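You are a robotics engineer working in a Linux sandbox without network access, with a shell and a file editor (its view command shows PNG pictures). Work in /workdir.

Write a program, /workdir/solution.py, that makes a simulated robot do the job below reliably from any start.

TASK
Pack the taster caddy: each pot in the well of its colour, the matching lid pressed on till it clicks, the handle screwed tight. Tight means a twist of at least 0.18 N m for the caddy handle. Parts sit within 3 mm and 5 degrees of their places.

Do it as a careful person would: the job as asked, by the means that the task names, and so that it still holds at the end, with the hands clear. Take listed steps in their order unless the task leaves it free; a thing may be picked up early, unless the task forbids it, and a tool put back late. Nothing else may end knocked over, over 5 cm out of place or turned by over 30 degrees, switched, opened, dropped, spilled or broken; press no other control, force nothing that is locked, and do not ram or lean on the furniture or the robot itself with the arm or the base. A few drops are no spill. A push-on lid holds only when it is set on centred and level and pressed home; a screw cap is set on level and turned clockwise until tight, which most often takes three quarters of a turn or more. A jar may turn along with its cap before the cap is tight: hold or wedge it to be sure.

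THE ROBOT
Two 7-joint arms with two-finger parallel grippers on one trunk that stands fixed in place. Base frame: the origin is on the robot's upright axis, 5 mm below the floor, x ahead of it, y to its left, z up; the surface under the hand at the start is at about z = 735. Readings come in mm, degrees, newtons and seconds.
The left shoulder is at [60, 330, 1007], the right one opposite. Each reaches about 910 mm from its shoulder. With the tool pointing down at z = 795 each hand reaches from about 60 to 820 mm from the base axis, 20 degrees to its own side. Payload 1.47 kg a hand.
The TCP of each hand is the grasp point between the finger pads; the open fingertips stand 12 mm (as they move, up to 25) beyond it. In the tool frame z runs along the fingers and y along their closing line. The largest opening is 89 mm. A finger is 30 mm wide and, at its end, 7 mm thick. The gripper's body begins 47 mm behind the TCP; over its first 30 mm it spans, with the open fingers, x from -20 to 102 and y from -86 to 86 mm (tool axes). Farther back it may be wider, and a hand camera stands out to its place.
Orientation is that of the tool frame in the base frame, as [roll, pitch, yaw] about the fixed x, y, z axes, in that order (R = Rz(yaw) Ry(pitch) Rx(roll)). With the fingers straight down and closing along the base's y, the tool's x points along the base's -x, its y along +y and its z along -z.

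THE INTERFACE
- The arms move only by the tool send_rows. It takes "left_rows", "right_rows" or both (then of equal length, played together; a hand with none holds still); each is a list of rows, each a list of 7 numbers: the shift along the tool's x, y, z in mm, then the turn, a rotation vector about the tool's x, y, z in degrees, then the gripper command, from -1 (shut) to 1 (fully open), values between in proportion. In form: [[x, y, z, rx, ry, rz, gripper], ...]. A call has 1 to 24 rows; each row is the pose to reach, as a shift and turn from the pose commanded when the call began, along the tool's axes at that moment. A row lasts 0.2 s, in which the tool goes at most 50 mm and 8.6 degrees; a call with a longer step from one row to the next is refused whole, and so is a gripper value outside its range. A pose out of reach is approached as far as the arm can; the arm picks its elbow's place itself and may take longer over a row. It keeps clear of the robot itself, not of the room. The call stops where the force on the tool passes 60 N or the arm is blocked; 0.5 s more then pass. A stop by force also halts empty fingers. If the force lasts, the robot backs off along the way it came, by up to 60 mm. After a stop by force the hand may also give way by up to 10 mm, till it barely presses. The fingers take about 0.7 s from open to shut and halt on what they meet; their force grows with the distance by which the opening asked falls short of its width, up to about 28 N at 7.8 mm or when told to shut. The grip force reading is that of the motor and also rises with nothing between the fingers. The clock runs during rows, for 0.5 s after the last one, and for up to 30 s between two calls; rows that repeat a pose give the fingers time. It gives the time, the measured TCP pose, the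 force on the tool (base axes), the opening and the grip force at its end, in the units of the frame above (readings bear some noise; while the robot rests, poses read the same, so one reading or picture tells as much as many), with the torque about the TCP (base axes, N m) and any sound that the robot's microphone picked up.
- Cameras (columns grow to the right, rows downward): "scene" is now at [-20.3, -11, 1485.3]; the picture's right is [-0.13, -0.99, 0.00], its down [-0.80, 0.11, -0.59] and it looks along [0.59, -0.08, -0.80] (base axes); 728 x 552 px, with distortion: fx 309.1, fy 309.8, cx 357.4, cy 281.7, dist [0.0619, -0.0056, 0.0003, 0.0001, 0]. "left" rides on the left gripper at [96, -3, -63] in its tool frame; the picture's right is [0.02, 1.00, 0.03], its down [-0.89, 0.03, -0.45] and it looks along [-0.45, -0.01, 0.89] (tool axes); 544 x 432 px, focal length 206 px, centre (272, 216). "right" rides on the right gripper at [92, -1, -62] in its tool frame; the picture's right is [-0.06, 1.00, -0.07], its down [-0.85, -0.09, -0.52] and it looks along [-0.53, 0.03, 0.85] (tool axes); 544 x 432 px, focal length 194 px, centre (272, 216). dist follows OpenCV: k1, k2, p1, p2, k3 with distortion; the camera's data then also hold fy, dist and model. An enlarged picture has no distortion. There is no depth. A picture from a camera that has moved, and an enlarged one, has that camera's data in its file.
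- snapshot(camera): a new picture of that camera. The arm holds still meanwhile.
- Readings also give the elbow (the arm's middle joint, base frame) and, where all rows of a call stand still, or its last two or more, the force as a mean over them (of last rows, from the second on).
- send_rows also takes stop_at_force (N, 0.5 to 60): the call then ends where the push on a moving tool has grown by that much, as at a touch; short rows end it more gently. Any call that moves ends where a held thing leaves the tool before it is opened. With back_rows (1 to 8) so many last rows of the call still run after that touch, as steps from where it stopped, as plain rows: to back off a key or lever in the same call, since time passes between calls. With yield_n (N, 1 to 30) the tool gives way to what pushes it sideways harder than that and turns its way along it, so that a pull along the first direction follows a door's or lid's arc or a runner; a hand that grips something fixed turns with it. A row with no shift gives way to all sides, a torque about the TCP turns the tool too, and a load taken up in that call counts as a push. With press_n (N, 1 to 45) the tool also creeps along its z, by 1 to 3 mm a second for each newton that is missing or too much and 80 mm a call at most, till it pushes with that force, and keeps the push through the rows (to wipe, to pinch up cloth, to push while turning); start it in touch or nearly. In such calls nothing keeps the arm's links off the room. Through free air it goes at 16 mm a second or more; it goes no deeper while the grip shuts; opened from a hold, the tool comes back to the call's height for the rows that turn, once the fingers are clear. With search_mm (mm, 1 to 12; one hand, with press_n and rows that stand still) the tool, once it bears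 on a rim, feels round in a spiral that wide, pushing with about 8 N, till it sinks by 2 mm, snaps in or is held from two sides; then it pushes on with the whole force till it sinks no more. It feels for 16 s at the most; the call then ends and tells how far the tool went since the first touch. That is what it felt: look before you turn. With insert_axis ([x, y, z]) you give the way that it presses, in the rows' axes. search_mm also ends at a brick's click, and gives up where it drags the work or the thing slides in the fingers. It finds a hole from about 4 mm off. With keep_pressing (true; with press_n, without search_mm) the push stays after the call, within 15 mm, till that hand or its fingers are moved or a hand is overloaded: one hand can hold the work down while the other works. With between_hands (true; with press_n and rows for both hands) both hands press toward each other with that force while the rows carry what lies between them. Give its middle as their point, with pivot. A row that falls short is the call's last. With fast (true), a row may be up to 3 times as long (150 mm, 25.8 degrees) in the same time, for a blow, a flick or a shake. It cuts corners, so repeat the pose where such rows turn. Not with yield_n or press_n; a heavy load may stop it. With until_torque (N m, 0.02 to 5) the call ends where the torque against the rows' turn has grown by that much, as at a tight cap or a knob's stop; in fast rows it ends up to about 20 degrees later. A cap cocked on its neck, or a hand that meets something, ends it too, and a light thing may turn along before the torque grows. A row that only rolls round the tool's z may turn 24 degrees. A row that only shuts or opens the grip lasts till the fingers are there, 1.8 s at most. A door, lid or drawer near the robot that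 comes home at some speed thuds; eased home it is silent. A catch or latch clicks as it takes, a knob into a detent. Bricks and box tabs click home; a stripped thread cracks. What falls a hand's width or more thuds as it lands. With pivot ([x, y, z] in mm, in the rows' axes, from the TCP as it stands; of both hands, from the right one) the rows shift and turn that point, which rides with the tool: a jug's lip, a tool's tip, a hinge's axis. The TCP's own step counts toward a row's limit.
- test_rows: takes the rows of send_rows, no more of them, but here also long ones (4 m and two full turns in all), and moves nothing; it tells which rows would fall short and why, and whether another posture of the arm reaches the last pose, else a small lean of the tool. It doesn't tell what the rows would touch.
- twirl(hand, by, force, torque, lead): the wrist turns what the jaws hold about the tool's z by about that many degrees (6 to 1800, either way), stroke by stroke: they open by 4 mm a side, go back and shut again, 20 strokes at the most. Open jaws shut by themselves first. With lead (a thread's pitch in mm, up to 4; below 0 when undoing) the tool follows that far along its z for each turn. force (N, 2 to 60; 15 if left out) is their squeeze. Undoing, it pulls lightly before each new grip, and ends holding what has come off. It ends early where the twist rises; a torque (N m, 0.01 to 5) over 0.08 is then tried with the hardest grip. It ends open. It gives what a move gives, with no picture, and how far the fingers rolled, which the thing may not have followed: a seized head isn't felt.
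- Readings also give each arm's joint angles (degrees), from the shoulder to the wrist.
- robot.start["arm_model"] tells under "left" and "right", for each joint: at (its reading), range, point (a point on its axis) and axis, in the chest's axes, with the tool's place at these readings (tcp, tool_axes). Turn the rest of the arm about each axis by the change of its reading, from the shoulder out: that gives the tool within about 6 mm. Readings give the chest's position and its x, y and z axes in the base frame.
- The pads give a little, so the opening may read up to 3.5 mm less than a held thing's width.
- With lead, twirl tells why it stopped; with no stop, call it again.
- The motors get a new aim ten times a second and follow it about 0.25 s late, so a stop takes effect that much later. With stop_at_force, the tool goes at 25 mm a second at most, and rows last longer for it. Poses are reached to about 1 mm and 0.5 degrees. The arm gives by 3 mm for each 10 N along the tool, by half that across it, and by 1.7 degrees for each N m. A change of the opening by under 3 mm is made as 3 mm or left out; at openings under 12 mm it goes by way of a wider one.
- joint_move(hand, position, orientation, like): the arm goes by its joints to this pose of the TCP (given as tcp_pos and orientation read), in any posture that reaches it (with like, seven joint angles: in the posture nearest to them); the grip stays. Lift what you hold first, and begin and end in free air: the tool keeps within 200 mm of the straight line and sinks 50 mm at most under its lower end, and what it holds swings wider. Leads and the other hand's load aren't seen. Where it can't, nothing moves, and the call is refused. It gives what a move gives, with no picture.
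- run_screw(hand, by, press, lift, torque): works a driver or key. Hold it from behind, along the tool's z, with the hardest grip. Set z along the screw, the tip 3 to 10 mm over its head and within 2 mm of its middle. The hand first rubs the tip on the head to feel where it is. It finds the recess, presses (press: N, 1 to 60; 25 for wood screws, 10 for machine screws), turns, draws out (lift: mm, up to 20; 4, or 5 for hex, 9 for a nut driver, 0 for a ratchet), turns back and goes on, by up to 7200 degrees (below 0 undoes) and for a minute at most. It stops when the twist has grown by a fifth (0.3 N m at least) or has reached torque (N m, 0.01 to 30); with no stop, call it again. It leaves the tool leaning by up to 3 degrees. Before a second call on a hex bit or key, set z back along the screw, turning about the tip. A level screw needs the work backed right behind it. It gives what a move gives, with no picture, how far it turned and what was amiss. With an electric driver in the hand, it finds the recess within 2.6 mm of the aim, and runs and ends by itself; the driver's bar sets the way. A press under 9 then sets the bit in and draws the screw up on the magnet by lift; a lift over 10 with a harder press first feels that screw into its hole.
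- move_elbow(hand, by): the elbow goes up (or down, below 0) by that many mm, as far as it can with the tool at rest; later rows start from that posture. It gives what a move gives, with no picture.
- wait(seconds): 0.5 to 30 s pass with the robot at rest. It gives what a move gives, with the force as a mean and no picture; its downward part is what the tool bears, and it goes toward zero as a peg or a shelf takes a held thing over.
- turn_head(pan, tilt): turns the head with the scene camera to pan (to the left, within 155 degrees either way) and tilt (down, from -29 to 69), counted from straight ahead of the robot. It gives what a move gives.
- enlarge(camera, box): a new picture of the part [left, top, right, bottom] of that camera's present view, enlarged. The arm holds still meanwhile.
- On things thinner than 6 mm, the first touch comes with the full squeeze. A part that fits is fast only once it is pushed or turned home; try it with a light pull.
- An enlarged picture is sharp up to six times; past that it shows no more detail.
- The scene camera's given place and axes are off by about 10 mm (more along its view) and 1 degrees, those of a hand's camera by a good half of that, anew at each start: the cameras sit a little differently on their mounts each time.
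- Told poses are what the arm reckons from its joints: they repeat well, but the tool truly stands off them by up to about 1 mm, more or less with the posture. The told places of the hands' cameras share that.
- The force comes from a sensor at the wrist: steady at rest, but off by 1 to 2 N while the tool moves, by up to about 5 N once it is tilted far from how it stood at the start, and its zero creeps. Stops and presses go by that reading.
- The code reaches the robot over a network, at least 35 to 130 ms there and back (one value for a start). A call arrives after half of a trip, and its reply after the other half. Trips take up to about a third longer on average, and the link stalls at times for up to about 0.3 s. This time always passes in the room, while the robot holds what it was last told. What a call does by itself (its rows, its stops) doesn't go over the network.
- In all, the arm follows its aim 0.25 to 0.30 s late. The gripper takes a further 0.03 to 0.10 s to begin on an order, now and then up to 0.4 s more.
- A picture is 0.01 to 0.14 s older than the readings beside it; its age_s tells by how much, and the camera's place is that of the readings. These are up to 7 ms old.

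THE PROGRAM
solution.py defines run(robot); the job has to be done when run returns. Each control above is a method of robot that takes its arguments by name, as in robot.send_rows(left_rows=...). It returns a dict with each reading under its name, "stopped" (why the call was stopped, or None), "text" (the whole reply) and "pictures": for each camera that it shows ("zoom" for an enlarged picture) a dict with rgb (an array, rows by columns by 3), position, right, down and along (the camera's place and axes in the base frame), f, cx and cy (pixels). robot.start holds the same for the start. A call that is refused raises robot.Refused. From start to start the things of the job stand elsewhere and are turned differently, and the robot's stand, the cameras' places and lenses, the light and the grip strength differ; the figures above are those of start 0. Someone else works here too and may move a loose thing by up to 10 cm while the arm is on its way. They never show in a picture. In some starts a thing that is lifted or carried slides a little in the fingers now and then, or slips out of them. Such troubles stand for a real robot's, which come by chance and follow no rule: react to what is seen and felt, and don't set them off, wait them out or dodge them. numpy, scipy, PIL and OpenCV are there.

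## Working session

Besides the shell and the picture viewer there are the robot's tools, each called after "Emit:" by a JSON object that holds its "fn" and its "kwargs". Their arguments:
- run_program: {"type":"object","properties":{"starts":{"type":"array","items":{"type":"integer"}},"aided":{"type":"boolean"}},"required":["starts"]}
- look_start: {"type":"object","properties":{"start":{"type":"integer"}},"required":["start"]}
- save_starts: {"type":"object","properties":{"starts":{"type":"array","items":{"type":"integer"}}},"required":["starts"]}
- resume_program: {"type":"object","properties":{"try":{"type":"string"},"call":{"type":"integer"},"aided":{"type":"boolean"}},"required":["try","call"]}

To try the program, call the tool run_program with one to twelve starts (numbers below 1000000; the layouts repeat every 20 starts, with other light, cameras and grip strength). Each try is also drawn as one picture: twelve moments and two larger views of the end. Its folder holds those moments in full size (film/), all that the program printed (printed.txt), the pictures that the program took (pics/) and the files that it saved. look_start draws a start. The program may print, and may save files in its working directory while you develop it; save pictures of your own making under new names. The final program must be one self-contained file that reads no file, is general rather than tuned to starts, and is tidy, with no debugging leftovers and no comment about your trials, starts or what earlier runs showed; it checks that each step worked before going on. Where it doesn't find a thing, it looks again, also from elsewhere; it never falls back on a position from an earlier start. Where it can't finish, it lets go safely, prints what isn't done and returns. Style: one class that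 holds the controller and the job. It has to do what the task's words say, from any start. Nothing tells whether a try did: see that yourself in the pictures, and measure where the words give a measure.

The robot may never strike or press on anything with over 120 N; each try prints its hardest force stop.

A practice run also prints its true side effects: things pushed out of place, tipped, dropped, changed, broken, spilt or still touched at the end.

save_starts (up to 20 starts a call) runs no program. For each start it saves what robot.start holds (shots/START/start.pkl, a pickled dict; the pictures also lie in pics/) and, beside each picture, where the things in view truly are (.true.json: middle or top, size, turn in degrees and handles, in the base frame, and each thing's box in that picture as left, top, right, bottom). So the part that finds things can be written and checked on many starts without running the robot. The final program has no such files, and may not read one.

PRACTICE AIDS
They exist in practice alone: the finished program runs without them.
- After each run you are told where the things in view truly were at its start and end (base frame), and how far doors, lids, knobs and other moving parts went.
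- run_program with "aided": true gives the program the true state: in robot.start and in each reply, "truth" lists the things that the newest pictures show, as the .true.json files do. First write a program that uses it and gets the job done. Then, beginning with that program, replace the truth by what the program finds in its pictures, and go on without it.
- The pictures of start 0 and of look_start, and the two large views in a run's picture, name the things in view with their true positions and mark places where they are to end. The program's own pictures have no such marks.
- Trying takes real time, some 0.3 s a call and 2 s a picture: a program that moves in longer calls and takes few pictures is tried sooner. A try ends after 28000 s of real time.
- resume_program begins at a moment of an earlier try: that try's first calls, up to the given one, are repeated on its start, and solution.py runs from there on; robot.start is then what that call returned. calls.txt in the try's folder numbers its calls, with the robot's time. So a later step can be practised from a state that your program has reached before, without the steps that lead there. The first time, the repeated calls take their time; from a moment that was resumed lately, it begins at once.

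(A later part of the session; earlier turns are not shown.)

```bash
cd /workdir && cat src/20_vision.py src/21_find.py src/22_ground.py src/23_grips.py
```

```text
def make_view(rgb, eye, axes, f, centre):
    """A picture with its pinhole camera. screens are cylinders, such as fingers, that block the sight."""
    log = np.log(rgb + 25)
    return SimpleNamespace(rgb=rgb, tone=1.6 * log - log.mean(2, keepdims=True), fields={}, screens=[], f=f,
                           eye=np.array(eye, float), axes=axes, size=np.array(rgb.shape[1::-1]), centre=centre)


def picture_view(picture):
    u, _, v = np.linalg.svd(np.array([picture["right"], picture["down"], picture["along"]]).T)
    return make_view(cv2.GaussianBlur(picture["rgb"].astype(np.float32), (0, 0), 0.8), picture["position"],
                     u @ v, picture["f"], np.array([picture["cx"], picture["cy"]]) - 0.5)


def plan_view(views, level):
    """Joins views from one eye into one that looks straight down, a pixel to a mm at the given level."""
    eye = views[0].eye
    x, y = np.meshgrid(np.arange(*WORK_X), np.arange(*WORK_Y), indexing="ij")
    points = np.dstack([x, y, np.full(x.shape, level)])
    rgb = np.zeros(points.shape, np.float32)
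    for view in views:
        pixels = project(view, points)
        rgb = np.where(framed(view, pixels)[..., None], sample(view.rgb, pixels), rgb)
    axes = np.array([[0.0, 1, 0], [1, 0, 0], [0, 0, -1]])
    return make_view(rgb, eye, axes, eye[2] - level, np.array([eye[1] - WORK_Y[0], eye[0] - WORK_X[0]]))


def cylinders(item, grown, which="opaque"):
    """The opaque or the solid cylinders of a part."""
    s, axis = item.scale, item.axes[:, 2]
    return [(item.place + axis * s * (low + high) / 2, axis, s * (high - low) / 2 + grown, s * radius + grown)
            for low, high, radius in SHAPES[item.kind][which]]


def in_sight(points, view, others):
    """Which points lie in a picture, not hidden by the fingers or by other parts."""
    seen = framed(view, project(view, points))
    for screen in view.screens + [c for other in others for c in cylinders(other, 1.0)]:
        seen &= ~hidden(points, view.eye, screen)
    return seen


def outline(item, view, spacing, others=None):
    """The points and tangents of a thing's edges that face a camera; given other parts, only those in sight."""
    if item.kind == "caddy":
        curves = [segment(a * CADDY_HALF, b * CADDY_HALF, spacing) for a, b in zip(CORNERS, np.roll(CORNERS, 1, 0))]
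        ring, tangents = circle(0, RING_OUTER, spacing)
        curves += [(ring + WELL_PITCH * corner, tangents) for corner in CORNERS]
    else:
        shape, eye = SHAPES[item.kind], (view.eye - item.place) @ item.axes / item.scale
        curves = [circle(height, radius, spacing) for height, radius in shape["circles"]]
        for (h0, r0), (h1, r1) in shape["sides"]:
            graze = (r0 + (r1 - r0) * (eye[2] - h0) / (h1 - h0)) / np.hypot(*eye[:2])
            for side in (-1, 1) if abs(graze) < 0.95 else ():
                out = heading(bearing(eye) + side * np.degrees(np.arccos(graze)))
                curves.append(segment(r0 * out + h0 * UP, r1 * out + h1 * UP, spacing))
    points = np.vstack([c[0] for c in curves]) @ item.axes.T * item.scale + item.place
    tangents = np.vstack([c[1] for c in curves]) @ item.axes.T
    seen = np.ones(len(points), bool) if others is None else in_sight(points, view, others)
    for screen in cylinders(item, -0.4) if item.kind in SHAPES else ():
        seen &= ~hidden(points, view.eye, screen)
    return points[seen], tangents[seen]


def match(item, views, shifts=np.zeros((1, 3)), slack=0.3, others=None):
    """How well a thing's outline lies on edges, give or take slack mm, at each of some shifts."""
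    total, count, spacing = np.zeros(len(shifts)), 0, np.clip(4 * slack, 2, 8)
    for view in views:
        points, tangents = outline(item, view, spacing, others)
        if len(points) < 8:
            continue
        n = normals(view, points, tangents)
        doubled = np.c_[n[:, 0] ** 2 - n[:, 1] ** 2, 2 * n[:, 0] * n[:, 1]].astype(np.float32)
        field = edge_field(view, slack * view.f / abs((item.place - view.eye) @ view.axes[:, 2]))
        local, steps = ((v @ view.axes).astype(np.float32) for v in (points - view.eye, shifts))
        for i in range(0, len(shifts), 2000):
            x, y, z = (steps[i:i + 2000, None, k] + local[:, k] for k in range(3))
            zoom, (cx, cy) = np.float32(view.f) / np.maximum(z, 1), np.float32(view.centre)
            found = cv2.remap(field, x * zoom + cx, y * zoom + cy, cv2.INTER_LINEAR)
            agreement = found[..., 0] * doubled[:, 0] + found[..., 1] * doubled[:, 1]
            total[i:i + 2000] += agreement.clip(-0.3, 1).sum(1)
        count += len(points)
    return total / max(count, LEAST_OUTLINE / spacing)


def fit(item, views, spans, freedom, others=(), prior=None):
    """Pull a thing's outline onto the nearest edges, searching the given spans (mm) in turn.

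    freedom holds the expected errors, zero for fixed, of the shift (3) and turn (3) in the axes of
    the prior and, to calibrate, of the size in percent and the camera's shift (3) and turn (3).
    Gives the fitted thing, with its score and with the camera's error."""
    prior = prior or item
    sigma = np.r_[freedom, np.zeros(13 - len(freedom))]
    free = np.flatnonzero(sigma)
    x = np.r_[(item.place - prior.place) @ prior.axes,
              Rotation.from_matrix(prior.axes.T @ item.axes).as_rotvec(degrees=True), np.zeros(7)]

    def posed(x):
        return moved(item, place=prior.place + prior.axes @ x[:3], axes=prior.axes @ turn(x[3:6]),
                     scale=item.scale * (1 + x[6] / 100))

    def misses(x, pairs):
        at = posed(x)
        return np.concatenate([
            ((project(corrected(view, x[7:]), at.place + local @ at.axes.T * at.scale) - edge) * normal).sum(1) * pixel
            for view, local, edge, normal, pixel in pairs])

    for span in spans:
        at, pairs, weights = posed(x), [], []
        for view in views:
            seen_from = corrected(view, x[7:])
            points, tangents = outline(at, seen_from, 2.0, others)
            if len(points) < 8:
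                continue
            pixel = (at.place - view.eye) @ view.axes[:, 2] / view.f
            edge, normal, weight = nearest_edges(seen_from, points, tangents, max(span / pixel, 1.5))
            pairs.append((view, (points - at.place) @ at.axes / at.scale, edge, normal, pixel))
            weights.append(weight)
        for _ in range(3 if pairs else 0):
            miss = misses(x, pairs)
            slopes = np.array([misses(x + 0.01 * np.eye(13)[k], pairs) - miss for k in free]).T * 100
            weight = np.concatenate(weights) / (1 + (3 * miss / span) ** 2)
            x[free] -= np.linalg.solve(slopes.T @ (slopes * weight[:, None]) + np.diag(sigma[free] ** -2.0),
                                       slopes.T @ (weight * miss) + x[free] / sigma[free] ** 2)
    score = match(posed(x), [corrected(view, x[7:]) for view in views], others=others)[0]
    return moved(posed(x), score=score, camera_error=x[7:])


def best_first(items):
    return sorted(items, key=lambda item: -item.score)


def peaks(guesses, views, half, step, keep, others=None):
    """The best matches of some guesses, each slid about by up to half (x, y)."""
    found = []
    shifts = grid(*half, step)
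    for guess in guesses:
        score = match(guess, views, shifts.reshape(-1, 3), 0.5 * step, others).reshape(shifts.shape[:2])
        tops = np.argwhere(score >= cv2.dilate(score, np.ones((5, 5))))
        for i, j in tops[np.argsort(-score[tuple(tops.T)])[:keep]]:
            found.append(moved(guess, place=guess.place + shifts[i, j], score=score[i, j]))
    return best_first(found)[:keep]


LID_FACE = np.vstack([circle(5, radius, 4)[0] for radius in (7, 14, 21)])


def chroma(rgb):
    """Colour without brightness: the logarithms of red over green and of green over blue."""
    return -np.diff(np.log(rgb + 0.12 * rgb.max(-1, keepdims=True) + 1), axis=-1)


def chromas_at(item, local, view, others=()):
    """The chromas at those of a thing's points that are in sight."""
    points = item.place + item.scale * local @ item.axes.T
    return chroma(sample(view.rgb, project(view, points)[None])[0])[in_sight(points, view, others)]


def read_rings(caddy, views):
    """Which corner of the caddy has which colour, and how these colours and wood look in the views."""
    def seen(local):
        return np.median(np.vstack([chromas_at(caddy, local, view) for view in views]), axis=0)

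    ring = circle(0, (RING_INNER + RING_OUTER) / 2, 3)[0]
    rings = np.array([seen(ring + WELL_PITCH * corner) for corner in CORNERS])
    order = min(permutations(COLOURS), key=lambda names: np.linalg.norm(rings - [COLOURS[n] for n in names]))
    palette = dict(zip(order, rings), wood=seen(circle(0, 22, 3)[0]))
    palette["grey"] = palette["cream"] - 1.6 * np.array(COLOURS["cream"])
    return dict(zip(order, CORNERS)), palette


def likeness(item, views, palette, others=()):
    """From 0 to 1, how much a part shows its colour: on a lid's face, on a pot's label and its
    paler crackers, or on the handle's shaft."""
    shades = list(palette.items())
    if item.kind == "pot":
        shades = [(name, tint) for name, tint in shades if name != "wood"]
        shades += [(name, (tint + palette["grey"]) / 2) for name, tint in shades]
    found = []
    for view in views:
        if item.kind == "lid":
            local = LID_FACE
        elif item.kind == "pot":
            front = bearing((view.eye - item.place) @ item.axes)
            label = [25 * heading(front + a) + h * UP for a in range(-50, 51, 5) for h in (-6, 9)]
            local = np.vstack([label, circle(12, 10, 3)[0]])
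        else:
            local = segment(-40 * UP, 45 * UP, 2)[0]
        found.append(chromas_at(item, local, view, others))
    nearest = np.linalg.norm(np.vstack(found)[:, None] - [tint for _, tint in shades], axis=2).argmin(1)
    wanted = ("wood", "cream") if item.kind == "handle" else (item.colour,)
    return min(sum(shades[k][0] in wanted for k in nearest) / max(0.65 * len(nearest), 8), 1.0)


def plainness(lid, views, others):
    """From 0 to 1, how free of edges a lid's face is."""
    points = lid.place + lid.scale * LID_FACE @ lid.axes.T
    strength = np.concatenate([np.linalg.norm(sample(edge_field(view, 0), project(view, points)[None])[0], axis=1)
                               [in_sight(points, view, others)] for view in views])
    return min((strength < 0.4).sum() / max(0.8 * len(strength), 8), 1.0)


def rated(item, views, palette, others=()):
    """A fitted part with a rating of about 1 where its shape and colour are as they should be."""
    looks = likeness(item, views, palette, others) * (plainness(item, views, others) if item.kind == "lid" else 1)
    return moved(item, rating=looks * item.score / SHAPES[item.kind]["score"])


def find_caddy(views, level):
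    """The likeliest caddy on a table of about that level."""
    guesses = [thing("caddy", (560, 0, level + CADDY_HEIGHT), scale, turn(UP, yaw))
               for scale in (0.88, 0.94, 1.0, 1.06, 1.12) for yaw in range(0, 90, 6)]
    return best_first([fit(guess, views, (8, 5, 3, 2), (30, 30, 0, 0, 0, 20, 10))
                       for guess in peaks(guesses, views, (290, 460), 7, 12)])[0]


def find_leaflet(plan, level, caddy):
    """The foot of the leaflet that stands behind the caddy: the long line past which all is brighter."""
    red = np.log(cv2.GaussianBlur(plan.rgb[..., 0], (0, 0), 1.5) + 10)
    found = []
    for yaw in np.arange(-40, 41, 1.5):
        points = [*caddy.place[:2], level] + (grid(170, 480, 3) + [270, 0, 0]) @ turn(UP, yaw).T
        tone = sample(red, project(plan, points))
        step = cv2.blur((tone[3:] - tone[:-3]).clip(-0.15, 0.15), (int(2 * LEAFLET_HALF / 3), 1))
        step -= np.linspace(0, 0.1, len(step))[:, None]
        i, j = np.unravel_index(step.argmax(), step.shape)
        found.append(moved(thing("leaflet", points[i + 2, j], 1, turn(UP, yaw)), score=step[i, j]))
    return best_first(found)[0]


def kit(scale):
    """All parts, in the order in which they are packed."""
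    return [thing(kind, np.zeros(3), scale, colour=colour) for kind in SHAPES
            for colour in (COLOURS if kind != "handle" else [None])]


def resting(part, level, lying):
    """A part standing or lying on a surface at some level."""
    shape = SHAPES[part.kind]
    height, slope = shape["lying"] if lying else (shape["half"], 90)
    return moved(part, place=(level + part.scale * height) * UP, axes=turn(LEFT, 90 - slope), level=level)


def attitudes(item, spread):
    """Ways in which a part may rest, from a rough idea of it; it may lean by up to spread degrees."""
    axis = item.axes[:, 2]
    if abs(axis[2]) < 0.6:
        yaws = np.arange(-2, 3) * 6 if spread < 20 else np.arange(0, 180, 8)
        return [moved(item, axes=swing(UP, heading(bearing(axis) + yaw + end) + rise * UP))
                for yaw in yaws for end in (0, 180) for rise in (-0.08, 0.02, 0.12)]
    upright = np.diag([1.0, np.sign(axis[2]), np.sign(axis[2])])
    leans = [leaning(yaw, lean) for lean in range(12, spread + 1, 12) for yaw in range(0, 360, 720 // lean)]
    return [item] + [moved(item, axes=lean @ upright) for lean in [np.eye(3)] + leans]


def pin_down(item, views, half, others=(), spread=12, rise=4.0):
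    """The best fit of a part within half mm (level) and about rise mm (up or down) of a rough idea of it."""
    guesses = [moved(guess, place=guess.place + up * UP) for guess in attitudes(item, spread)
               for up in (np.linspace(-rise, rise, 3 if rise < 8 else 5) if len(views) > 1 else [0])]
    fits = []
    for guess in [item] + peaks(guesses, views, (half, half), 3.0, 6, others):
        shift = 1 / np.hypot(guess.axes[2] / rise, 1 / 30)
        fits.append(fit(guess, views, (4, 2.5, 1.5, 1.0, 1.0), (*shift, 15, 15, 0), others))
    return best_first(fits)[0]


def core(item):
    """Points along the middle of a part."""
    reach = max(SHAPES[item.kind]["half"] - SHAPES[item.kind]["radius"], 0) * item.scale
    return item.place + np.outer([-reach, 0, reach], item.axes[:, 2])


def distance_to(item, points):
    """How far points are from a part or the caddy; below 0 inside it."""
    local = (points - item.place) @ item.axes / item.scale
    if item.kind == "caddy":
        sides = [np.abs(local + CADDY_HEIGHT * UP) - [CADDY_HALF, CADDY_HALF, CADDY_HEIGHT]]
        solids = [(0, STUD_HEIGHT, STUD_RADIUS)]
    else:
        sides, solids = [], SHAPES[item.kind]["solid"]
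    sides += [np.stack([np.hypot(local[..., 0], local[..., 1]) - radius,
                        np.maximum(low - local[..., 2], local[..., 2] - high)], -1) for low, high, radius in solids]
    return item.scale * np.min([np.linalg.norm(d.clip(0), axis=-1) + d.max(-1).clip(None, 0) for d in sides], axis=0)


def find_parts(wanted, known, view, spots, palette, allowed):
    """Search a view round some spots for the wanted parts, each given as it might rest."""
    found = []
    for kind, lying, level in sorted({(part.kind, is_lying(part), part.level) for part in wanted}):
        alike = [part for part in wanted if (part.kind, is_lying(part), part.level) == (kind, lying, level)]
        rough = []
        for spot in spots:
            guesses = [moved(alike[0], place=np.r_[spot[:2], alike[0].place[2]], axes=turn(UP, yaw) @ alike[0].axes)
                       for yaw in (range(0, 360, 9) if lying else [0])]
            rough += [guess for guess in peaks(guesses, [view], (104, 104), 4, 10) if allowed(guess)]
        for part in alike:
            tinted = [moved(guess, colour=part.colour) for guess in rough]
            kept = []
            for guess in sorted(tinted, key=lambda g: -g.score * (0.5 + likeness(g, [view], palette))):
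                if len(kept) < 7 and all(np.linalg.norm(guess.place - other.place) > 16 for other in kept):
                    kept.append(guess)
            found += [rated(pin_down(guess, [view], 16, known, rise=1.0), [view], palette, known) for guess in kept]
    taken = []
    for item in sorted(found, key=lambda item: -item.rating):
        clash = any(distance_to(b, core(a)).min() < 4 or hidden(a.place[None], view.eye, cylinders(b, 0, "solid")[0])[0]
                    for other in [*known, *taken] for a, b in permutations((item, other)))
        if item.rating > LEAST_RATING and not clash and name_of(item) not in map(name_of, taken):
            taken.append(item)
    return taken


def find_boards(plan, level, caddy, parts, palette):
    """The wooden boards beside the caddy, as rectangles with their half sides."""
    wood = chroma(cv2.blur(plan.rgb, (3, 3))).sum(2) > palette["wood"].sum() - 0.47
    covered = np.zeros(wood.shape, np.uint8)
    for item in [caddy, *parts]:
        cv2.fillConvexPoly(covered, cv2.convexHull(project(plan, hull(item)).astype(np.int32)), 1)
    covered = cv2.dilate(covered, np.ones((9, 9)))
    wood = wood[tuple(ndimage.distance_transform_edt(covered, return_distances=False, return_indices=True))]
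    labels, count = ndimage.label(ndimage.distance_transform_edt(wood) > 55)
    boards = []
    for label in range(1, count + 1):
        middle, sides, yaw = cv2.minAreaRect(np.argwhere(labels == label).astype(np.int32))
        board = thing("board", np.add([*middle, level], [WORK_X[0], WORK_Y[0], 0]), 1, turn(UP, yaw))
        if np.linalg.norm(board.place - caddy.place) < 430 and min(sides) > 30 and max(sides) < 240:
            boards.append(moved(board, half=np.array(sides) / 2 + 54))
    return boards


def inside_boards(boards, points):
    """How far points lie inside the outline of any of the boards; below 0 outside."""
    depths = [(board.half - np.abs((points - board.place) @ board.axes)[..., :2]).min(-1) for board in boards]
    return np.max([np.full(points.shape[:-1], -1000.0), *depths], axis=0)


def distance_to_leaflet(leaflet, points):
    local = (points - leaflet.place) @ leaflet.axes
    return np.max([-local @ turn(LEFT, LEAFLET_LEAN)[:, 0], np.abs(local[..., 1]) - LEAFLET_HALF,
                   local[..., 2] - LEAFLET_HEIGHT], axis=0)


def hull(item):
    """Points on the outer edges of a part or the caddy."""
    if item.kind == "caddy":
        local = np.vstack([CADDY_HALF * CORNERS, CADDY_HALF * CORNERS - CADDY_HEIGHT * UP])
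    else:
        local = np.vstack([circle(height, radius, 9)[0] for *ends, radius in SHAPES[item.kind]["solid"] for height in ends])
    return item.place + item.scale * local @ item.axes.T


def relocate_caddy(caddy, views, half, others=(), swivel=0):
    """The caddy fitted anew on its table, within half mm and swivel degrees of where it was."""
    guesses = [moved(caddy, axes=turn(UP, yaw) @ caddy.axes) for yaw in range(-swivel, swivel + 1, 3)]
    return best_first([fit(guess, views, (4, 2.5, 1.5, 1), (20, 20, 0, 0, 0, 10), others)
                       for guess in [caddy] + peaks(guesses, views, (half, half), 4, 4, others)])[0]


def calibrate_on(caddy, views, freedom):
    """The caddy and a hand camera's error, fitted together to views from several sides."""
    guesses = [moved(caddy, place=caddy.place + up * UP, scale=caddy.scale * (1 + size / 100))
               for up in {-freedom[2], 0, freedom[2]} for size in {-freedom[6], 0, freedom[6]}]
    return best_first([fit(guess, views, (12, 9, 7, 5, 3, 2, 1.2, 1.2), (*freedom, *HAND_CAMERA_DOUBT), prior=caddy)
                       for guess in peaks(guesses, views, (24, 24), 8, 4)])[0]


def grips_for(part, to_stand):
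    """The ways to hold a part. In each, the fingers are tilted about their closing line, their
    anchor point lies at a height on the part's axis, and they come with a certain opening."""
    s = part.scale
    if part.kind == "lid":
        width = 56.5 * s
        ways = [(tilt, -7 * np.sign(tilt), 0, 1.3 - 6 * s + 0.14 * abs(tilt) + up, abs(tilt) / 4 + up ** 2 / 2.5)
                for tilt in (0, 10, -10, 20, -20, 30) for up in (0, 2.5, 5.5)]
    elif part.kind == "pot":
        width = 50 * s
        if is_lying(part):
            ways = [(-45, 0, 10, 10 * s, 0)] if to_stand else [(tilt, 0, 14, 0, 0) for tilt in (-90, 90)]
        else:
            ways = [(tilt, 0, 12, up * s, abs(tilt) / 6 + up / 5 - 2)
                    for tilt in (0, 14, -14, 28, -28, 42) for up in (11, 20)]
    elif is_lying(part):
        width = 19 * s
        ways = [(-40, 0, 0, -12 * s, 0)] if to_stand else [(tilt, 0, 10, 4 * s, 0) for tilt in (-90, 90)]
    else:
        width, ways = 33.6 * s, [(0, 0, 18, 40 * s, 0)]
    slacks = ((28, 0), (22, 1)) if part.kind == "handle" and to_stand else ((16, 0), (7, 4))
    return [SimpleNamespace(axes=pointing_down(0) @ turn(LEFT, tilt), height=height, width=width, cost=cost + more,
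                            anchor=np.array([x, 0, finger_length(width) - back]), opening=width + slack,
                            shut=width - POT_SQUEEZE if part.kind == "pot" else 0)
            for tilt, x, back, height, cost in ways for slack, more in slacks]


def holding(part, grip):
    """The tool's pose in which a grip holds a part."""
    axes = part.axes @ grip.axes
    return part.place + grip.height * part.axes[:, 2] - axes @ grip.anchor, axes


def spins(part, grip):
    """The part turned about its own axis in all the ways that let a grip come from above."""
    axis = part.axes[:, 2]
    if is_lying(part):
        x = unit(across(-UP, axis)) * np.sign(grip.axes[0, 2])
        return [moved(part, axes=np.array([x, np.cross(axis, x), axis]).T)]
    return [moved(part, axes=swing(UP, axis) @ turn(UP, yaw)) for yaw in range(0, 360, 12)]


def in_frame(part, pose):
    """A part's place and axes as seen from the tool."""
    return moved(part, place=(part.place - pose[0]) @ pose[1], axes=pose[1].T @ part.axes)


def from_frame(part, pose):
    return moved(part, place=pose[0] + pose[1] @ part.place, axes=pose[1] @ part.axes)
```

```bash
cd /workdir && cat src/30_motion.py src/40_look.py
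```

```text
    """Finds the kit, moves the arms and packs the caddy. A step that fails raises RuntimeError."""

    def __init__(self, robot):
        self.robot, self.state = robot, robot.start
        self.sounds = []
        self.opening = dict.fromkeys(SIDE, FULL_OPENING)
        self.parked = set()
        self.mounts = {}
        for hand in SIDE:
            view, (place, axes) = picture_view(robot.start["pictures"][hand]), self.pose(hand)
            self.mounts[hand] = moved(view, eye=(view.eye - place) @ axes, axes=axes.T @ view.axes)
        self.scene = None
        self.camera_error, self.palette = {}, {}
        self.level, self.caddy, self.wells, self.leaflet, self.boards = ROUGH_LEVEL, None, {}, None, []
        self.parts, self.packed, self.fallen = {}, set(), set()
        self.held, self.tare = None, np.zeros(3)

    # ------------------------------------------------------------------ moving

    def note(self, reply):
        """Keep the readings and the sounds of a reply."""
        self.state = reply
        self.sounds += [line for line in reply["text"].splitlines() if line.startswith("heard")]
        return reply

    def pose(self, hand):
        axes = Rotation.from_euler("xyz", self.state[hand + "_orientation"], degrees=True).as_matrix()
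        return np.array(self.state[hand + "_tcp_pos"], float), axes

    def send(self, hand, poses, **options):
        """One call that takes the tool through the given poses. Gives why it stopped, if it did."""
        here, axes = self.pose(hand)
        grip = float(np.clip(2 * self.opening[hand] / FULL_OPENING - 1, -1, 1))
        rows = [[*((p - here) @ axes).tolist(), *turn_vector(axes.T @ r).tolist(), grip] for p, r in poses]
        reply = self.note(self.robot.send_rows(**{hand + "_rows": rows}, **options))
        gone = "left the tool" in (reply["stopped"] or "")
        if self.held and (gone or reply[hand + "_width"] < self.held.grip.width - 6):
            self.lose_hold()
        return None if gone else reply["stopped"]

    def lose_hold(self):
        name, self.held = name_of(self.held), None
        self.fallen.add(name)
        raise RuntimeError(f"the {name} slipped out of the fingers")

    def move(self, hand, pose, step=30.0, within=2.5):
        """Go straight to a pose through free air."""
        for _ in range(6):
            self.send(hand, straight_way(hand, self.pose(hand), pose, step)[:24])
            here, axes = self.pose(hand)
            off = np.linalg.norm(here - pose[0]), np.linalg.norm(turn_vector(axes.T @ pose[1]))
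            if off[0] < within and off[1] < 1.5:
                return
        if off[0] > 4 or off[1] > 3:
            raise RuntimeError(f"the {hand} hand didn't get where it was sent")

    def feel(self, hand, pose, force=3.0, step=2.0):
        """Go slowly towards a pose until the tool touches something. Tells whether it did."""
        step = max(step, np.linalg.norm(pose[0] - self.pose(hand)[0]) / 23.5)
        return bool(self.send(hand, straight_way(hand, self.pose(hand), pose, step)[:24], stop_at_force=force))

    def press(self, hand, force, rows=6, **options):
        """Push straight down with a force, drawing the hand in by as much as the push spreads the arm."""
        place, axes = self.pose(hand)
        more = force - (self.state[hand + "_wrist_force"][2] - self.tare[2])
        pose = place + ARM_SPREAD * more * heading(bearing(SHOULDER[hand] - place)), axes
        self.send(hand, [pose] * rows, press_n=force, insert_axis=(-axes[2]).tolist(), **options)

    def set_opening(self, hand, opening):
        """Open or shut the fingers where they are. Gives the width that they come to."""
        if abs(opening - self.opening[hand]) > 0.5:
            self.opening[hand] = opening
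            self.send(hand, [self.pose(hand)])
        return self.state[hand + "_width"]

    def room(self, points, skip=None):
        """How far points are from the caddy, the leaflet and all parts but the one named."""
        gaps = [distance_to(item, points) for item in [self.caddy, *self.parts.values()]
                if item and name_of(item) != skip]
        if self.leaflet:
            gaps.append(distance_to_leaflet(self.leaflet, points) - (6 if "scene" in self.camera_error else 40))
        return np.min([np.full(points.shape[:-1], 1000.0), *gaps], axis=0)

    def gaps(self, poses, balls, skip=None):
        """At each pose, the least gap from balls that ride on the tool to the things, and to the ground."""
        points = np.array([place + balls[:, :3] @ axes.T for place, axes in poses])
        ground = self.level + BOARD_THICKNESS * (inside_boards(self.boards, points) > -7)
        return (self.room(points, skip) - balls[:, 3]).min(1), (points[..., 2] - balls[:, 3] - ground).min(1)

    def rise(self, hand):
        """Draw the empty hand up until it is above the things round it."""
        pose, balls = self.pose(hand), hand_balls(self.opening[hand])
        for by in max(self.level + SAFE_HEIGHT - lowest(pose, balls), 0) + np.arange(0, 90, 10):
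            if self.gaps([raised(pose, by)], balls)[0][0] > 22:
                break
        if by > 3:
            self.move(hand, raised(pose, by), step=15, within=8)

    def refuge(self, hand, pose, by):
        """A pose above the given one, drawn in as far as the arm's reach needs."""
        place, axes = raised(pose, by)
        inward = heading(bearing(SHOULDER[hand] - place))
        for pull in range(0, 200, 10):
            if posture(hand, place + pull * inward, axes)[1] > 5 and self.gaps(
                    [(place + pull * inward, axes)], np.array([[0, 0, -75, 120]]))[0][0] > 15:
                return place + pull * inward, axes
        return place, axes

    def travel(self, hand, pose):
        """Take the empty hand to a pose by its joints, by a higher way where the direct one isn't clear."""
        self.rise(hand)
        balls = hand_balls(self.opening[hand])
        least = min(self.gaps([self.pose(hand), pose], balls)[0].min() - 4, 20)
        routes = []
        for by in (0, 40, 100, 170):
            stops = [self.refuge(hand, end, by) for end in (self.pose(hand), pose) if by] + [pose]
            joints = [np.array(self.state[hand + "_joint angles"])] + [posture(hand, *stop)[0] for stop in stops]
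            way = [pose_of(hand, q) for a, b in zip(joints, joints[1:]) for q in np.linspace(a, b, 25)]
            things, ground = self.gaps(way, balls)
            routes.append((min(things.min() - least, ground.min() - SAFE_HEIGHT + 18, 0), stops, joints[1:]))
        _, stops, joints = max(routes, key=lambda route: route[0])
        self.parked.discard(hand)
        for (place, axes), like in zip(stops, joints):
            orientation = Rotation.from_matrix(axes).as_euler("xyz", degrees=True)
            try:
                self.note(self.robot.joint_move(hand=hand, position=place.tolist(),
                                                orientation=orientation.tolist(), like=like.tolist()))
            except self.robot.Refused:
                self.move(hand, (place, axes))
            if np.linalg.norm(self.pose(hand)[0] - place) > 10:
                raise RuntimeError(f"the {hand} arm was stopped on its way")

    def park(self, hands):
        """Take hands out to their sides, clear of the work and of the head's sight."""
        for hand in hands:
            if hand not in self.parked:
                self.travel(hand, (np.array([250.0, 690 * SIDE[hand], 1030]), pointing_down(170 * SIDE[hand])))
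                self.parked.add(hand)

    def bring(self, hand, pose):
        """Bring a hand to the work, with the other one out of its way."""
        self.park([other for other in SIDE if other != hand])
        self.travel(hand, pose)

    def carry(self, pose):
        """Lift the held part just over what is in the way, and take the tool to above a pose."""
        hand, start = self.held.hand, self.pose(self.held.hand)
        load = hull(self.held)
        balls = np.vstack([hand_balls(self.held.grip.width), np.c_[load, np.zeros(len(load))]])
        routes = []
        for lift, back in product(range(0, 130, 8), (0, None, 60, 140)):
            ends = [(np.r_[place[:2], max(start[0][2] + 15, pose[0][2]) + lift], axes) for place, axes in (start, pose)]
            turning = [((ends[0][0] + ends[1][0]) / 2 - back * AHEAD, axes) for _, axes in ends if back]
            stops = [ends[0], *(joint_way(hand, *ends) if back is None else turning), ends[1]]
            way = ends[:1] + [p for a, b in zip(stops, stops[1:]) for p in straight_way(hand, a, b, 20)]
            things, ground = self.gaps(way, balls, name_of(self.held))
            eases = [posture(hand, *p)[1] for p in way]
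            lack = min(things.min() - 16, ground.min() - 10, min(eases) + 5, min(eases) - min(eases[0], eases[-1], 9) + 3, 0)
            routes.append((lack, way))
            if lack == 0:
                break
        way = max(routes, key=lambda route: route[0])[1]
        self.move(hand, way[0], step=10, within=5)
        for k in range(1, len(way), 24):
            self.send(hand, way[k:k + 24])
        self.move(hand, way[-1], within=5)

    # ------------------------------------------------------------------ looking

    def enlarged(self, camera, view, points):
        """An enlarged picture of the part of a camera's view that holds some points."""
        pixels = project(view, points)
        low = np.clip(pixels.min(0), 0, view.size - 60)
        box = np.r_[low, np.clip(pixels.max(0), low + 60, view.size)].astype(int).tolist()
        view = picture_view(self.robot.enlarge(camera=camera, box=box)["pictures"]["zoom"])
        return corrected(view, self.camera_error.get(camera, np.zeros(6)))

    def look(self, hand, things, margin):
        """A hand camera's view of some things, taken once the arm has come to rest."""
        self.note(self.robot.wait(seconds=0.5))
        (place, axes), mount = self.pose(hand), self.mounts[hand]
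        points = np.vstack([hull(item) + margin * shift for item in things for shift in (AHEAD, -AHEAD, LEFT, -LEFT)])
        view = self.enlarged(hand, moved(mount, eye=place + axes @ mount.eye, axes=axes @ mount.axes), points)
        width = self.state[hand + "_width"]
        view.screens = [(place + axes @ [x, side * (width / 2 + 7), finger_length(width) - 39], axes[:, 2], 40, 9)
                        for x in (-9, 9) for side in (-1, 1)]
        return view

    def look_from(self, hand, item, margin, roll, distance=220, forward=28, aside=0, lean=0):
        """Go to where a hand's camera has a thing at a distance and in a direction, and look at it.

        roll is the wrist's last joint, roughly; lean tips the hand sideways."""
        outward, side = bearing(item.place - SHOULDER[hand]), SIDE[hand]
        sight = turn(AHEAD, aside) @ turn(LEFT, -forward) @ UP
        balls, choices = hand_balls(self.opening[hand]), []
        for out, more in product(range(-10, 60, 5), (0, 20, -20, 45, -45, 90, -90)):
            axes = leaning(outward, out) @ leaning(outward + 90 * side, lean) @ pointing_down(
                outward + 180 + side * (roll + more))
            pose = item.place - axes @ (self.mounts[hand].eye + distance * sight), axes
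            pose = raised(pose, max(self.level + SAFE_HEIGHT - lowest(pose, balls), 0))
            lack = min(posture(hand, *pose)[1] - 6, self.gaps([pose], balls)[0][0] - 24, 0)
            choices.append((10 * lack - abs(out) - abs(more) / 2, pose))
        self.bring(hand, max(choices, key=lambda choice: choice[0])[1])
        return self.look(hand, [item], margin)

    def overview(self):
        """Enlarged pictures of the whole work from the head, with the arms out of sight."""
        self.park(SIDE)
        if not self.scene:
            self.note(self.robot.turn_head(pan=0, tilt=52))
            self.scene = picture_view(self.robot.snapshot(camera="scene")["pictures"]["scene"])
        return [self.enlarged("scene", self.scene, [650, y, self.level] + CORNERS * [420, 260, 0])
                for y in (370, -370, 0)]

    def calibrate(self, hand):
        """Measure the caddy and the error of a hand's camera on each other. The first hand to
        do it also finds the size of the kit, and the height of the work by touch."""
        first = not self.camera_error
        views = [self.look_from(hand, self.caddy, 45 if first else 12, -150, 230, 15, 25)]
        caddy = self.caddy
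        if first:
            guesses = [moved(caddy, scale=caddy.scale * size) for size in np.arange(0.88, 1.14, 0.04)]
            seen = best_first([fit(guess, views, (8, 5, 3, 2), (30, 30, 0, 2, 2, 5, 10))
                               for guess in peaks(guesses, views, (66, 66), 6, 5)])[0]
            caddy = moved(caddy, place=seen.place, scale=(seen.scale + caddy.scale) / 2)
        views += [self.look_from(hand, caddy, 20 if first else 12, *stance) for stance in CALIBRATION_STANCES]
        freedom = np.array((30, 30, 10, 0, 0, 10, 4) if first else (1, 1, 0.3, 0, 0, 0.2, 0))
        caddy = calibrate_on(caddy, views, freedom)
        self.check_fit(caddy, views)
        if first:
            self.caddy, self.level = caddy, caddy.place[2] - CADDY_HEIGHT * caddy.scale
            caddy = moved(caddy, place=np.r_[caddy.place[:2], self.touch_caddy(hand)])
            caddy = calibrate_on(caddy, views, freedom * [1, 1, 0.02, 0, 0, 1, 0.5])
            self.check_fit(caddy, views)
            self.caddy, self.level = caddy, caddy.place[2] - CADDY_HEIGHT * caddy.scale
        self.camera_error[hand] = caddy.camera_error
        self.wells, self.palette[hand] = read_rings(caddy, [corrected(view, caddy.camera_error) for view in views])

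    def check_fit(self, caddy, views):
        if min(match(caddy, [corrected(view, caddy.camera_error)], others=())[0] for view in views) < 0.55:
            raise RuntimeError("the caddy isn't in the same place in all views")

    def touch_caddy(self, hand):
        """The height of the caddy's top, felt with the fingertips between two wells."""
        caddy = self.caddy
        spots = [caddy.place + caddy.scale * caddy.axes @ heading(yaw) * 66 for yaw in range(0, 360, 90)]
        pose = self.poise(hand, min(spots, key=lambda spot: np.linalg.norm(spot - SHOULDER[hand])), 12)
        touched = self.feel(hand, raised(pose, -11), force=2.5, step=1.0)
        height = lowest(self.pose(hand), hand_balls(self.state[hand + "_width"]))
        self.rise(hand)
        self.set_opening(hand, FULL_OPENING)
        if not touched or abs(height - caddy.place[2]) > 8:
            raise RuntimeError("the caddy's top wasn't felt where it was seen")
        return height

    def poise(self, hand, spot, above):
        """Hold the shut fingertips above a spot. Gives the pose in which they would touch it."""
        balls, choices = hand_balls(SHUT_OPENING), []
        for tilt, yaw in product((0, 10, -10, 20, -20, 30, 40), range(0, 360, 15)):
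            axes = pointing_down(yaw) @ turn(LEFT, tilt)
            pose = spot - axes @ [-15 * np.sign(tilt), 0, finger_length(SHUT_OPENING)], axes
            joints, ease = posture(hand, *raised(pose, 30))
            gap = self.gaps([raised(pose, 12)], balls)[0][0]
            roll = abs(joints[6] - self.state[hand + "_joint angles"][6])
            choices.append((3 * min(ease, 10) + 5 * min(gap, 10) - abs(tilt) - roll / 30, pose))
        pose = max(choices, key=lambda choice: choice[0])[1]
        self.rise(hand)
        self.set_opening(hand, SHUT_OPENING)
        self.bring(hand, raised(pose, max(self.level + SAFE_HEIGHT - spot[2], 24)))
        self.move(hand, raised(pose, above), step=12, within=1.5)
        return pose

    def get_bearings(self):
        """Find the caddy and the leaflet, and calibrate all three cameras on the caddy."""
        self.camera_error, self.level = {}, ROUGH_LEVEL
        plan = plan_view(self.overview(), self.level)
        caddy = find_caddy([plan], self.level)
        if caddy.score < 0.55:
            raise RuntimeError("the caddy isn't in sight")
        self.caddy = caddy
        self.see_leaflet(plan)
        for hand in sorted(SIDE, key=lambda hand: np.linalg.norm(caddy.place - SHOULDER[hand])):
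            self.calibrate(hand)
        views = self.overview()
        seen, eye = find_caddy([plan_view(views, self.level)], self.level), views[0].eye
        shift = self.caddy.place - eye - (seen.place - eye) * self.caddy.scale / seen.scale
        error = np.r_[shift @ views[0].axes, 0, 0, 0]
        fitted = fit(self.caddy, [corrected(view, error) for view in views], (6, 4, 2, 1.5),
                     (0,) * 7 + SCENE_CAMERA_DOUBT)
        if fitted.score < 0.55 or angle(seen.place - eye, caddy.place - eye) > 0.3:
            raise RuntimeError("the caddy has moved")
        self.camera_error["scene"] = error + fitted.camera_error
        views = [corrected(view, self.camera_error["scene"]) for view in views]
        self.palette["scene"] = read_rings(self.caddy, views)[1]
        return views

    def see_leaflet(self, plan):
        leaflet = find_leaflet(plan, self.level, self.caddy)
        self.leaflet = leaflet if leaflet.score > 0.06 else self.leaflet

    def seat(self, part):
        """A part as it is to end."""
        corner = self.wells.get(part.colour, np.zeros(3))
        local = WELL_PITCH * corner + SHAPES[part.kind]["seat"] * UP
        return moved(part, place=self.caddy.place + self.caddy.scale * self.caddy.axes @ local, axes=np.eye(3))

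    def follow_caddy(self, views, others):
        """Find the caddy anew in some views, and with it what is packed. Tells whether it was seen."""
        caddy = relocate_caddy(self.caddy, views, 8, others)
        if caddy.score < CADDY_SCORE:
            caddy = relocate_caddy(self.caddy, views, 130, [self.parts[name_of(self.held)]] if self.held else (), 42)
            if caddy.score < CADDY_SCORE - 0.03 * min(len(self.packed), 4):
                return False
        self.caddy = caddy
        self.parts.update({name: self.seat(self.parts[name]) for name in self.packed})
        return True

    def survey(self, views=None):
        """Find all loose parts from the head, and with the hands' cameras where that leaves a doubt."""
        plan = plan_view(views or self.overview(), self.level)
        self.follow_caddy([plan], [self.parts[name] for name in self.packed])
        self.see_leaflet(plan)
        self.parts = {name: self.parts[name] for name in self.packed}
        self.search(plan, "scene", (grid(400, 600, 200)[1:] + [480, 0, 0]).reshape(-1, 3))
        self.boards = find_boards(plan, self.level, self.caddy, self.parts.values(), self.palette["scene"])
        for hand, ahead, aside, roll in SEARCH_STANCES:
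            if self.doubtful():
                spot = np.r_[self.caddy.place[:2] + [ahead, aside * SIDE[hand]], self.level]
                view = self.look_from(hand, moved(self.caddy, place=spot), 130, roll, 340, 15)
                self.search(view, hand, spot + 100 * CORNERS)

    def doubtful(self):
        """The parts that are still to be found for certain."""
        return [part for part in kit(self.caddy.scale) if name_of(part) not in self.packed
                and getattr(self.parts.get(name_of(part)), "rating", 0) < SURE_RATING]

    def search(self, view, camera, spots):
        """Look for the doubtful parts in a view, round some spots."""
        wanted, doubtful = [], self.doubtful()
        for part in doubtful:
            fallen = name_of(part) in self.fallen
            levels = [self.level + 6] + [self.caddy.place[2] + up * part.scale for up in (0, 40) if fallen]
            ways = (True, False) if part.kind == "handle" or fallen and part.kind == "pot" else (False,)
            wanted += [resting(part, level, lying) for level in levels for lying in ways]

        def allowed(guess):
            foot = np.r_[guess.place[:2], self.level]
            on_caddy = distance_to(self.caddy, foot) < 5
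            before = not self.leaflet or distance_to_leaflet(self.leaflet, foot) > 0
            return before and on_caddy == (guess.level > self.level + 10)

        sure = [part for name, part in self.parts.items() if name not in map(name_of, doubtful)]
        for part in find_parts(wanted, sure, view, spots, self.palette[camera], allowed):
            if part.rating > getattr(self.parts.get(name_of(part)), "rating", 0):
                self.parts[name_of(part)] = part

    def beside(self, part):
        return [other for name, other in self.parts.items() if name != name_of(part)]

    def recognise(self, hand, part, views, half):
        """Measure a part in close views. Gives None unless the latest view shows it."""
        others, wide = self.beside(part), name_of(part) in self.fallen
        found = pin_down(part, views, half, others, 36 if wide else 12, 16.0 if wide else 4.0)
        latest = moved(found, score=match(found, views[-1:], others=others)[0])
        found = moved(found, rating=rated(latest, views, self.palette[hand], others).rating)
        if found.rating < LEAST_RATING:
            return None
        if angle(found.axes[:, 2], UP) < 3.5:
            found.axes = np.eye(3)
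        self.parts[name_of(part)] = found
        return found

    def check_hold(self, view):
        """Measure how the held part sits in the fingers now."""
        held, pose = self.held, self.pose(self.held.hand)
        guesses = [from_frame(moved(held, axes=turn(LEFT, tilt) @ held.axes, place=held.grip.anchor + turn(LEFT, tilt)
                                    @ (held.place - held.grip.anchor)), pose) for tilt in range(-18, 19, 3)]
        shifts = grid(14, 14, 2).reshape(-1, 3) @ pose[1].T[[0, 2, 1]]
        for guess in guesses:
            scores = match(guess, [view], shifts, 1.0, ())
            guess.place, guess.score = guess.place + shifts[scores.argmax()], scores.max()
        expected = from_frame(held, pose)
        stayed = fit(expected, [view], (2, 1.5, 1, 1), (1, 1, 0.15, 0.1, 0.1, 0))
        slid = best_first([fit(guess, [view], (3, 2, 1.2, 1), (8, 1, 8, 1, 10, 0))
                           for guess in [expected] + best_first(guesses)[:4]])[0]
        found = slid if slid.score > stayed.score + 0.1 else stayed
        if held.kind == "pot" and self.state[held.hand + "_grasp_force"] < 5 and found.score < 0.3:
            self.lose_hold()
        self.held, self.parts[name_of(held)] = in_frame(found, pose), found
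```

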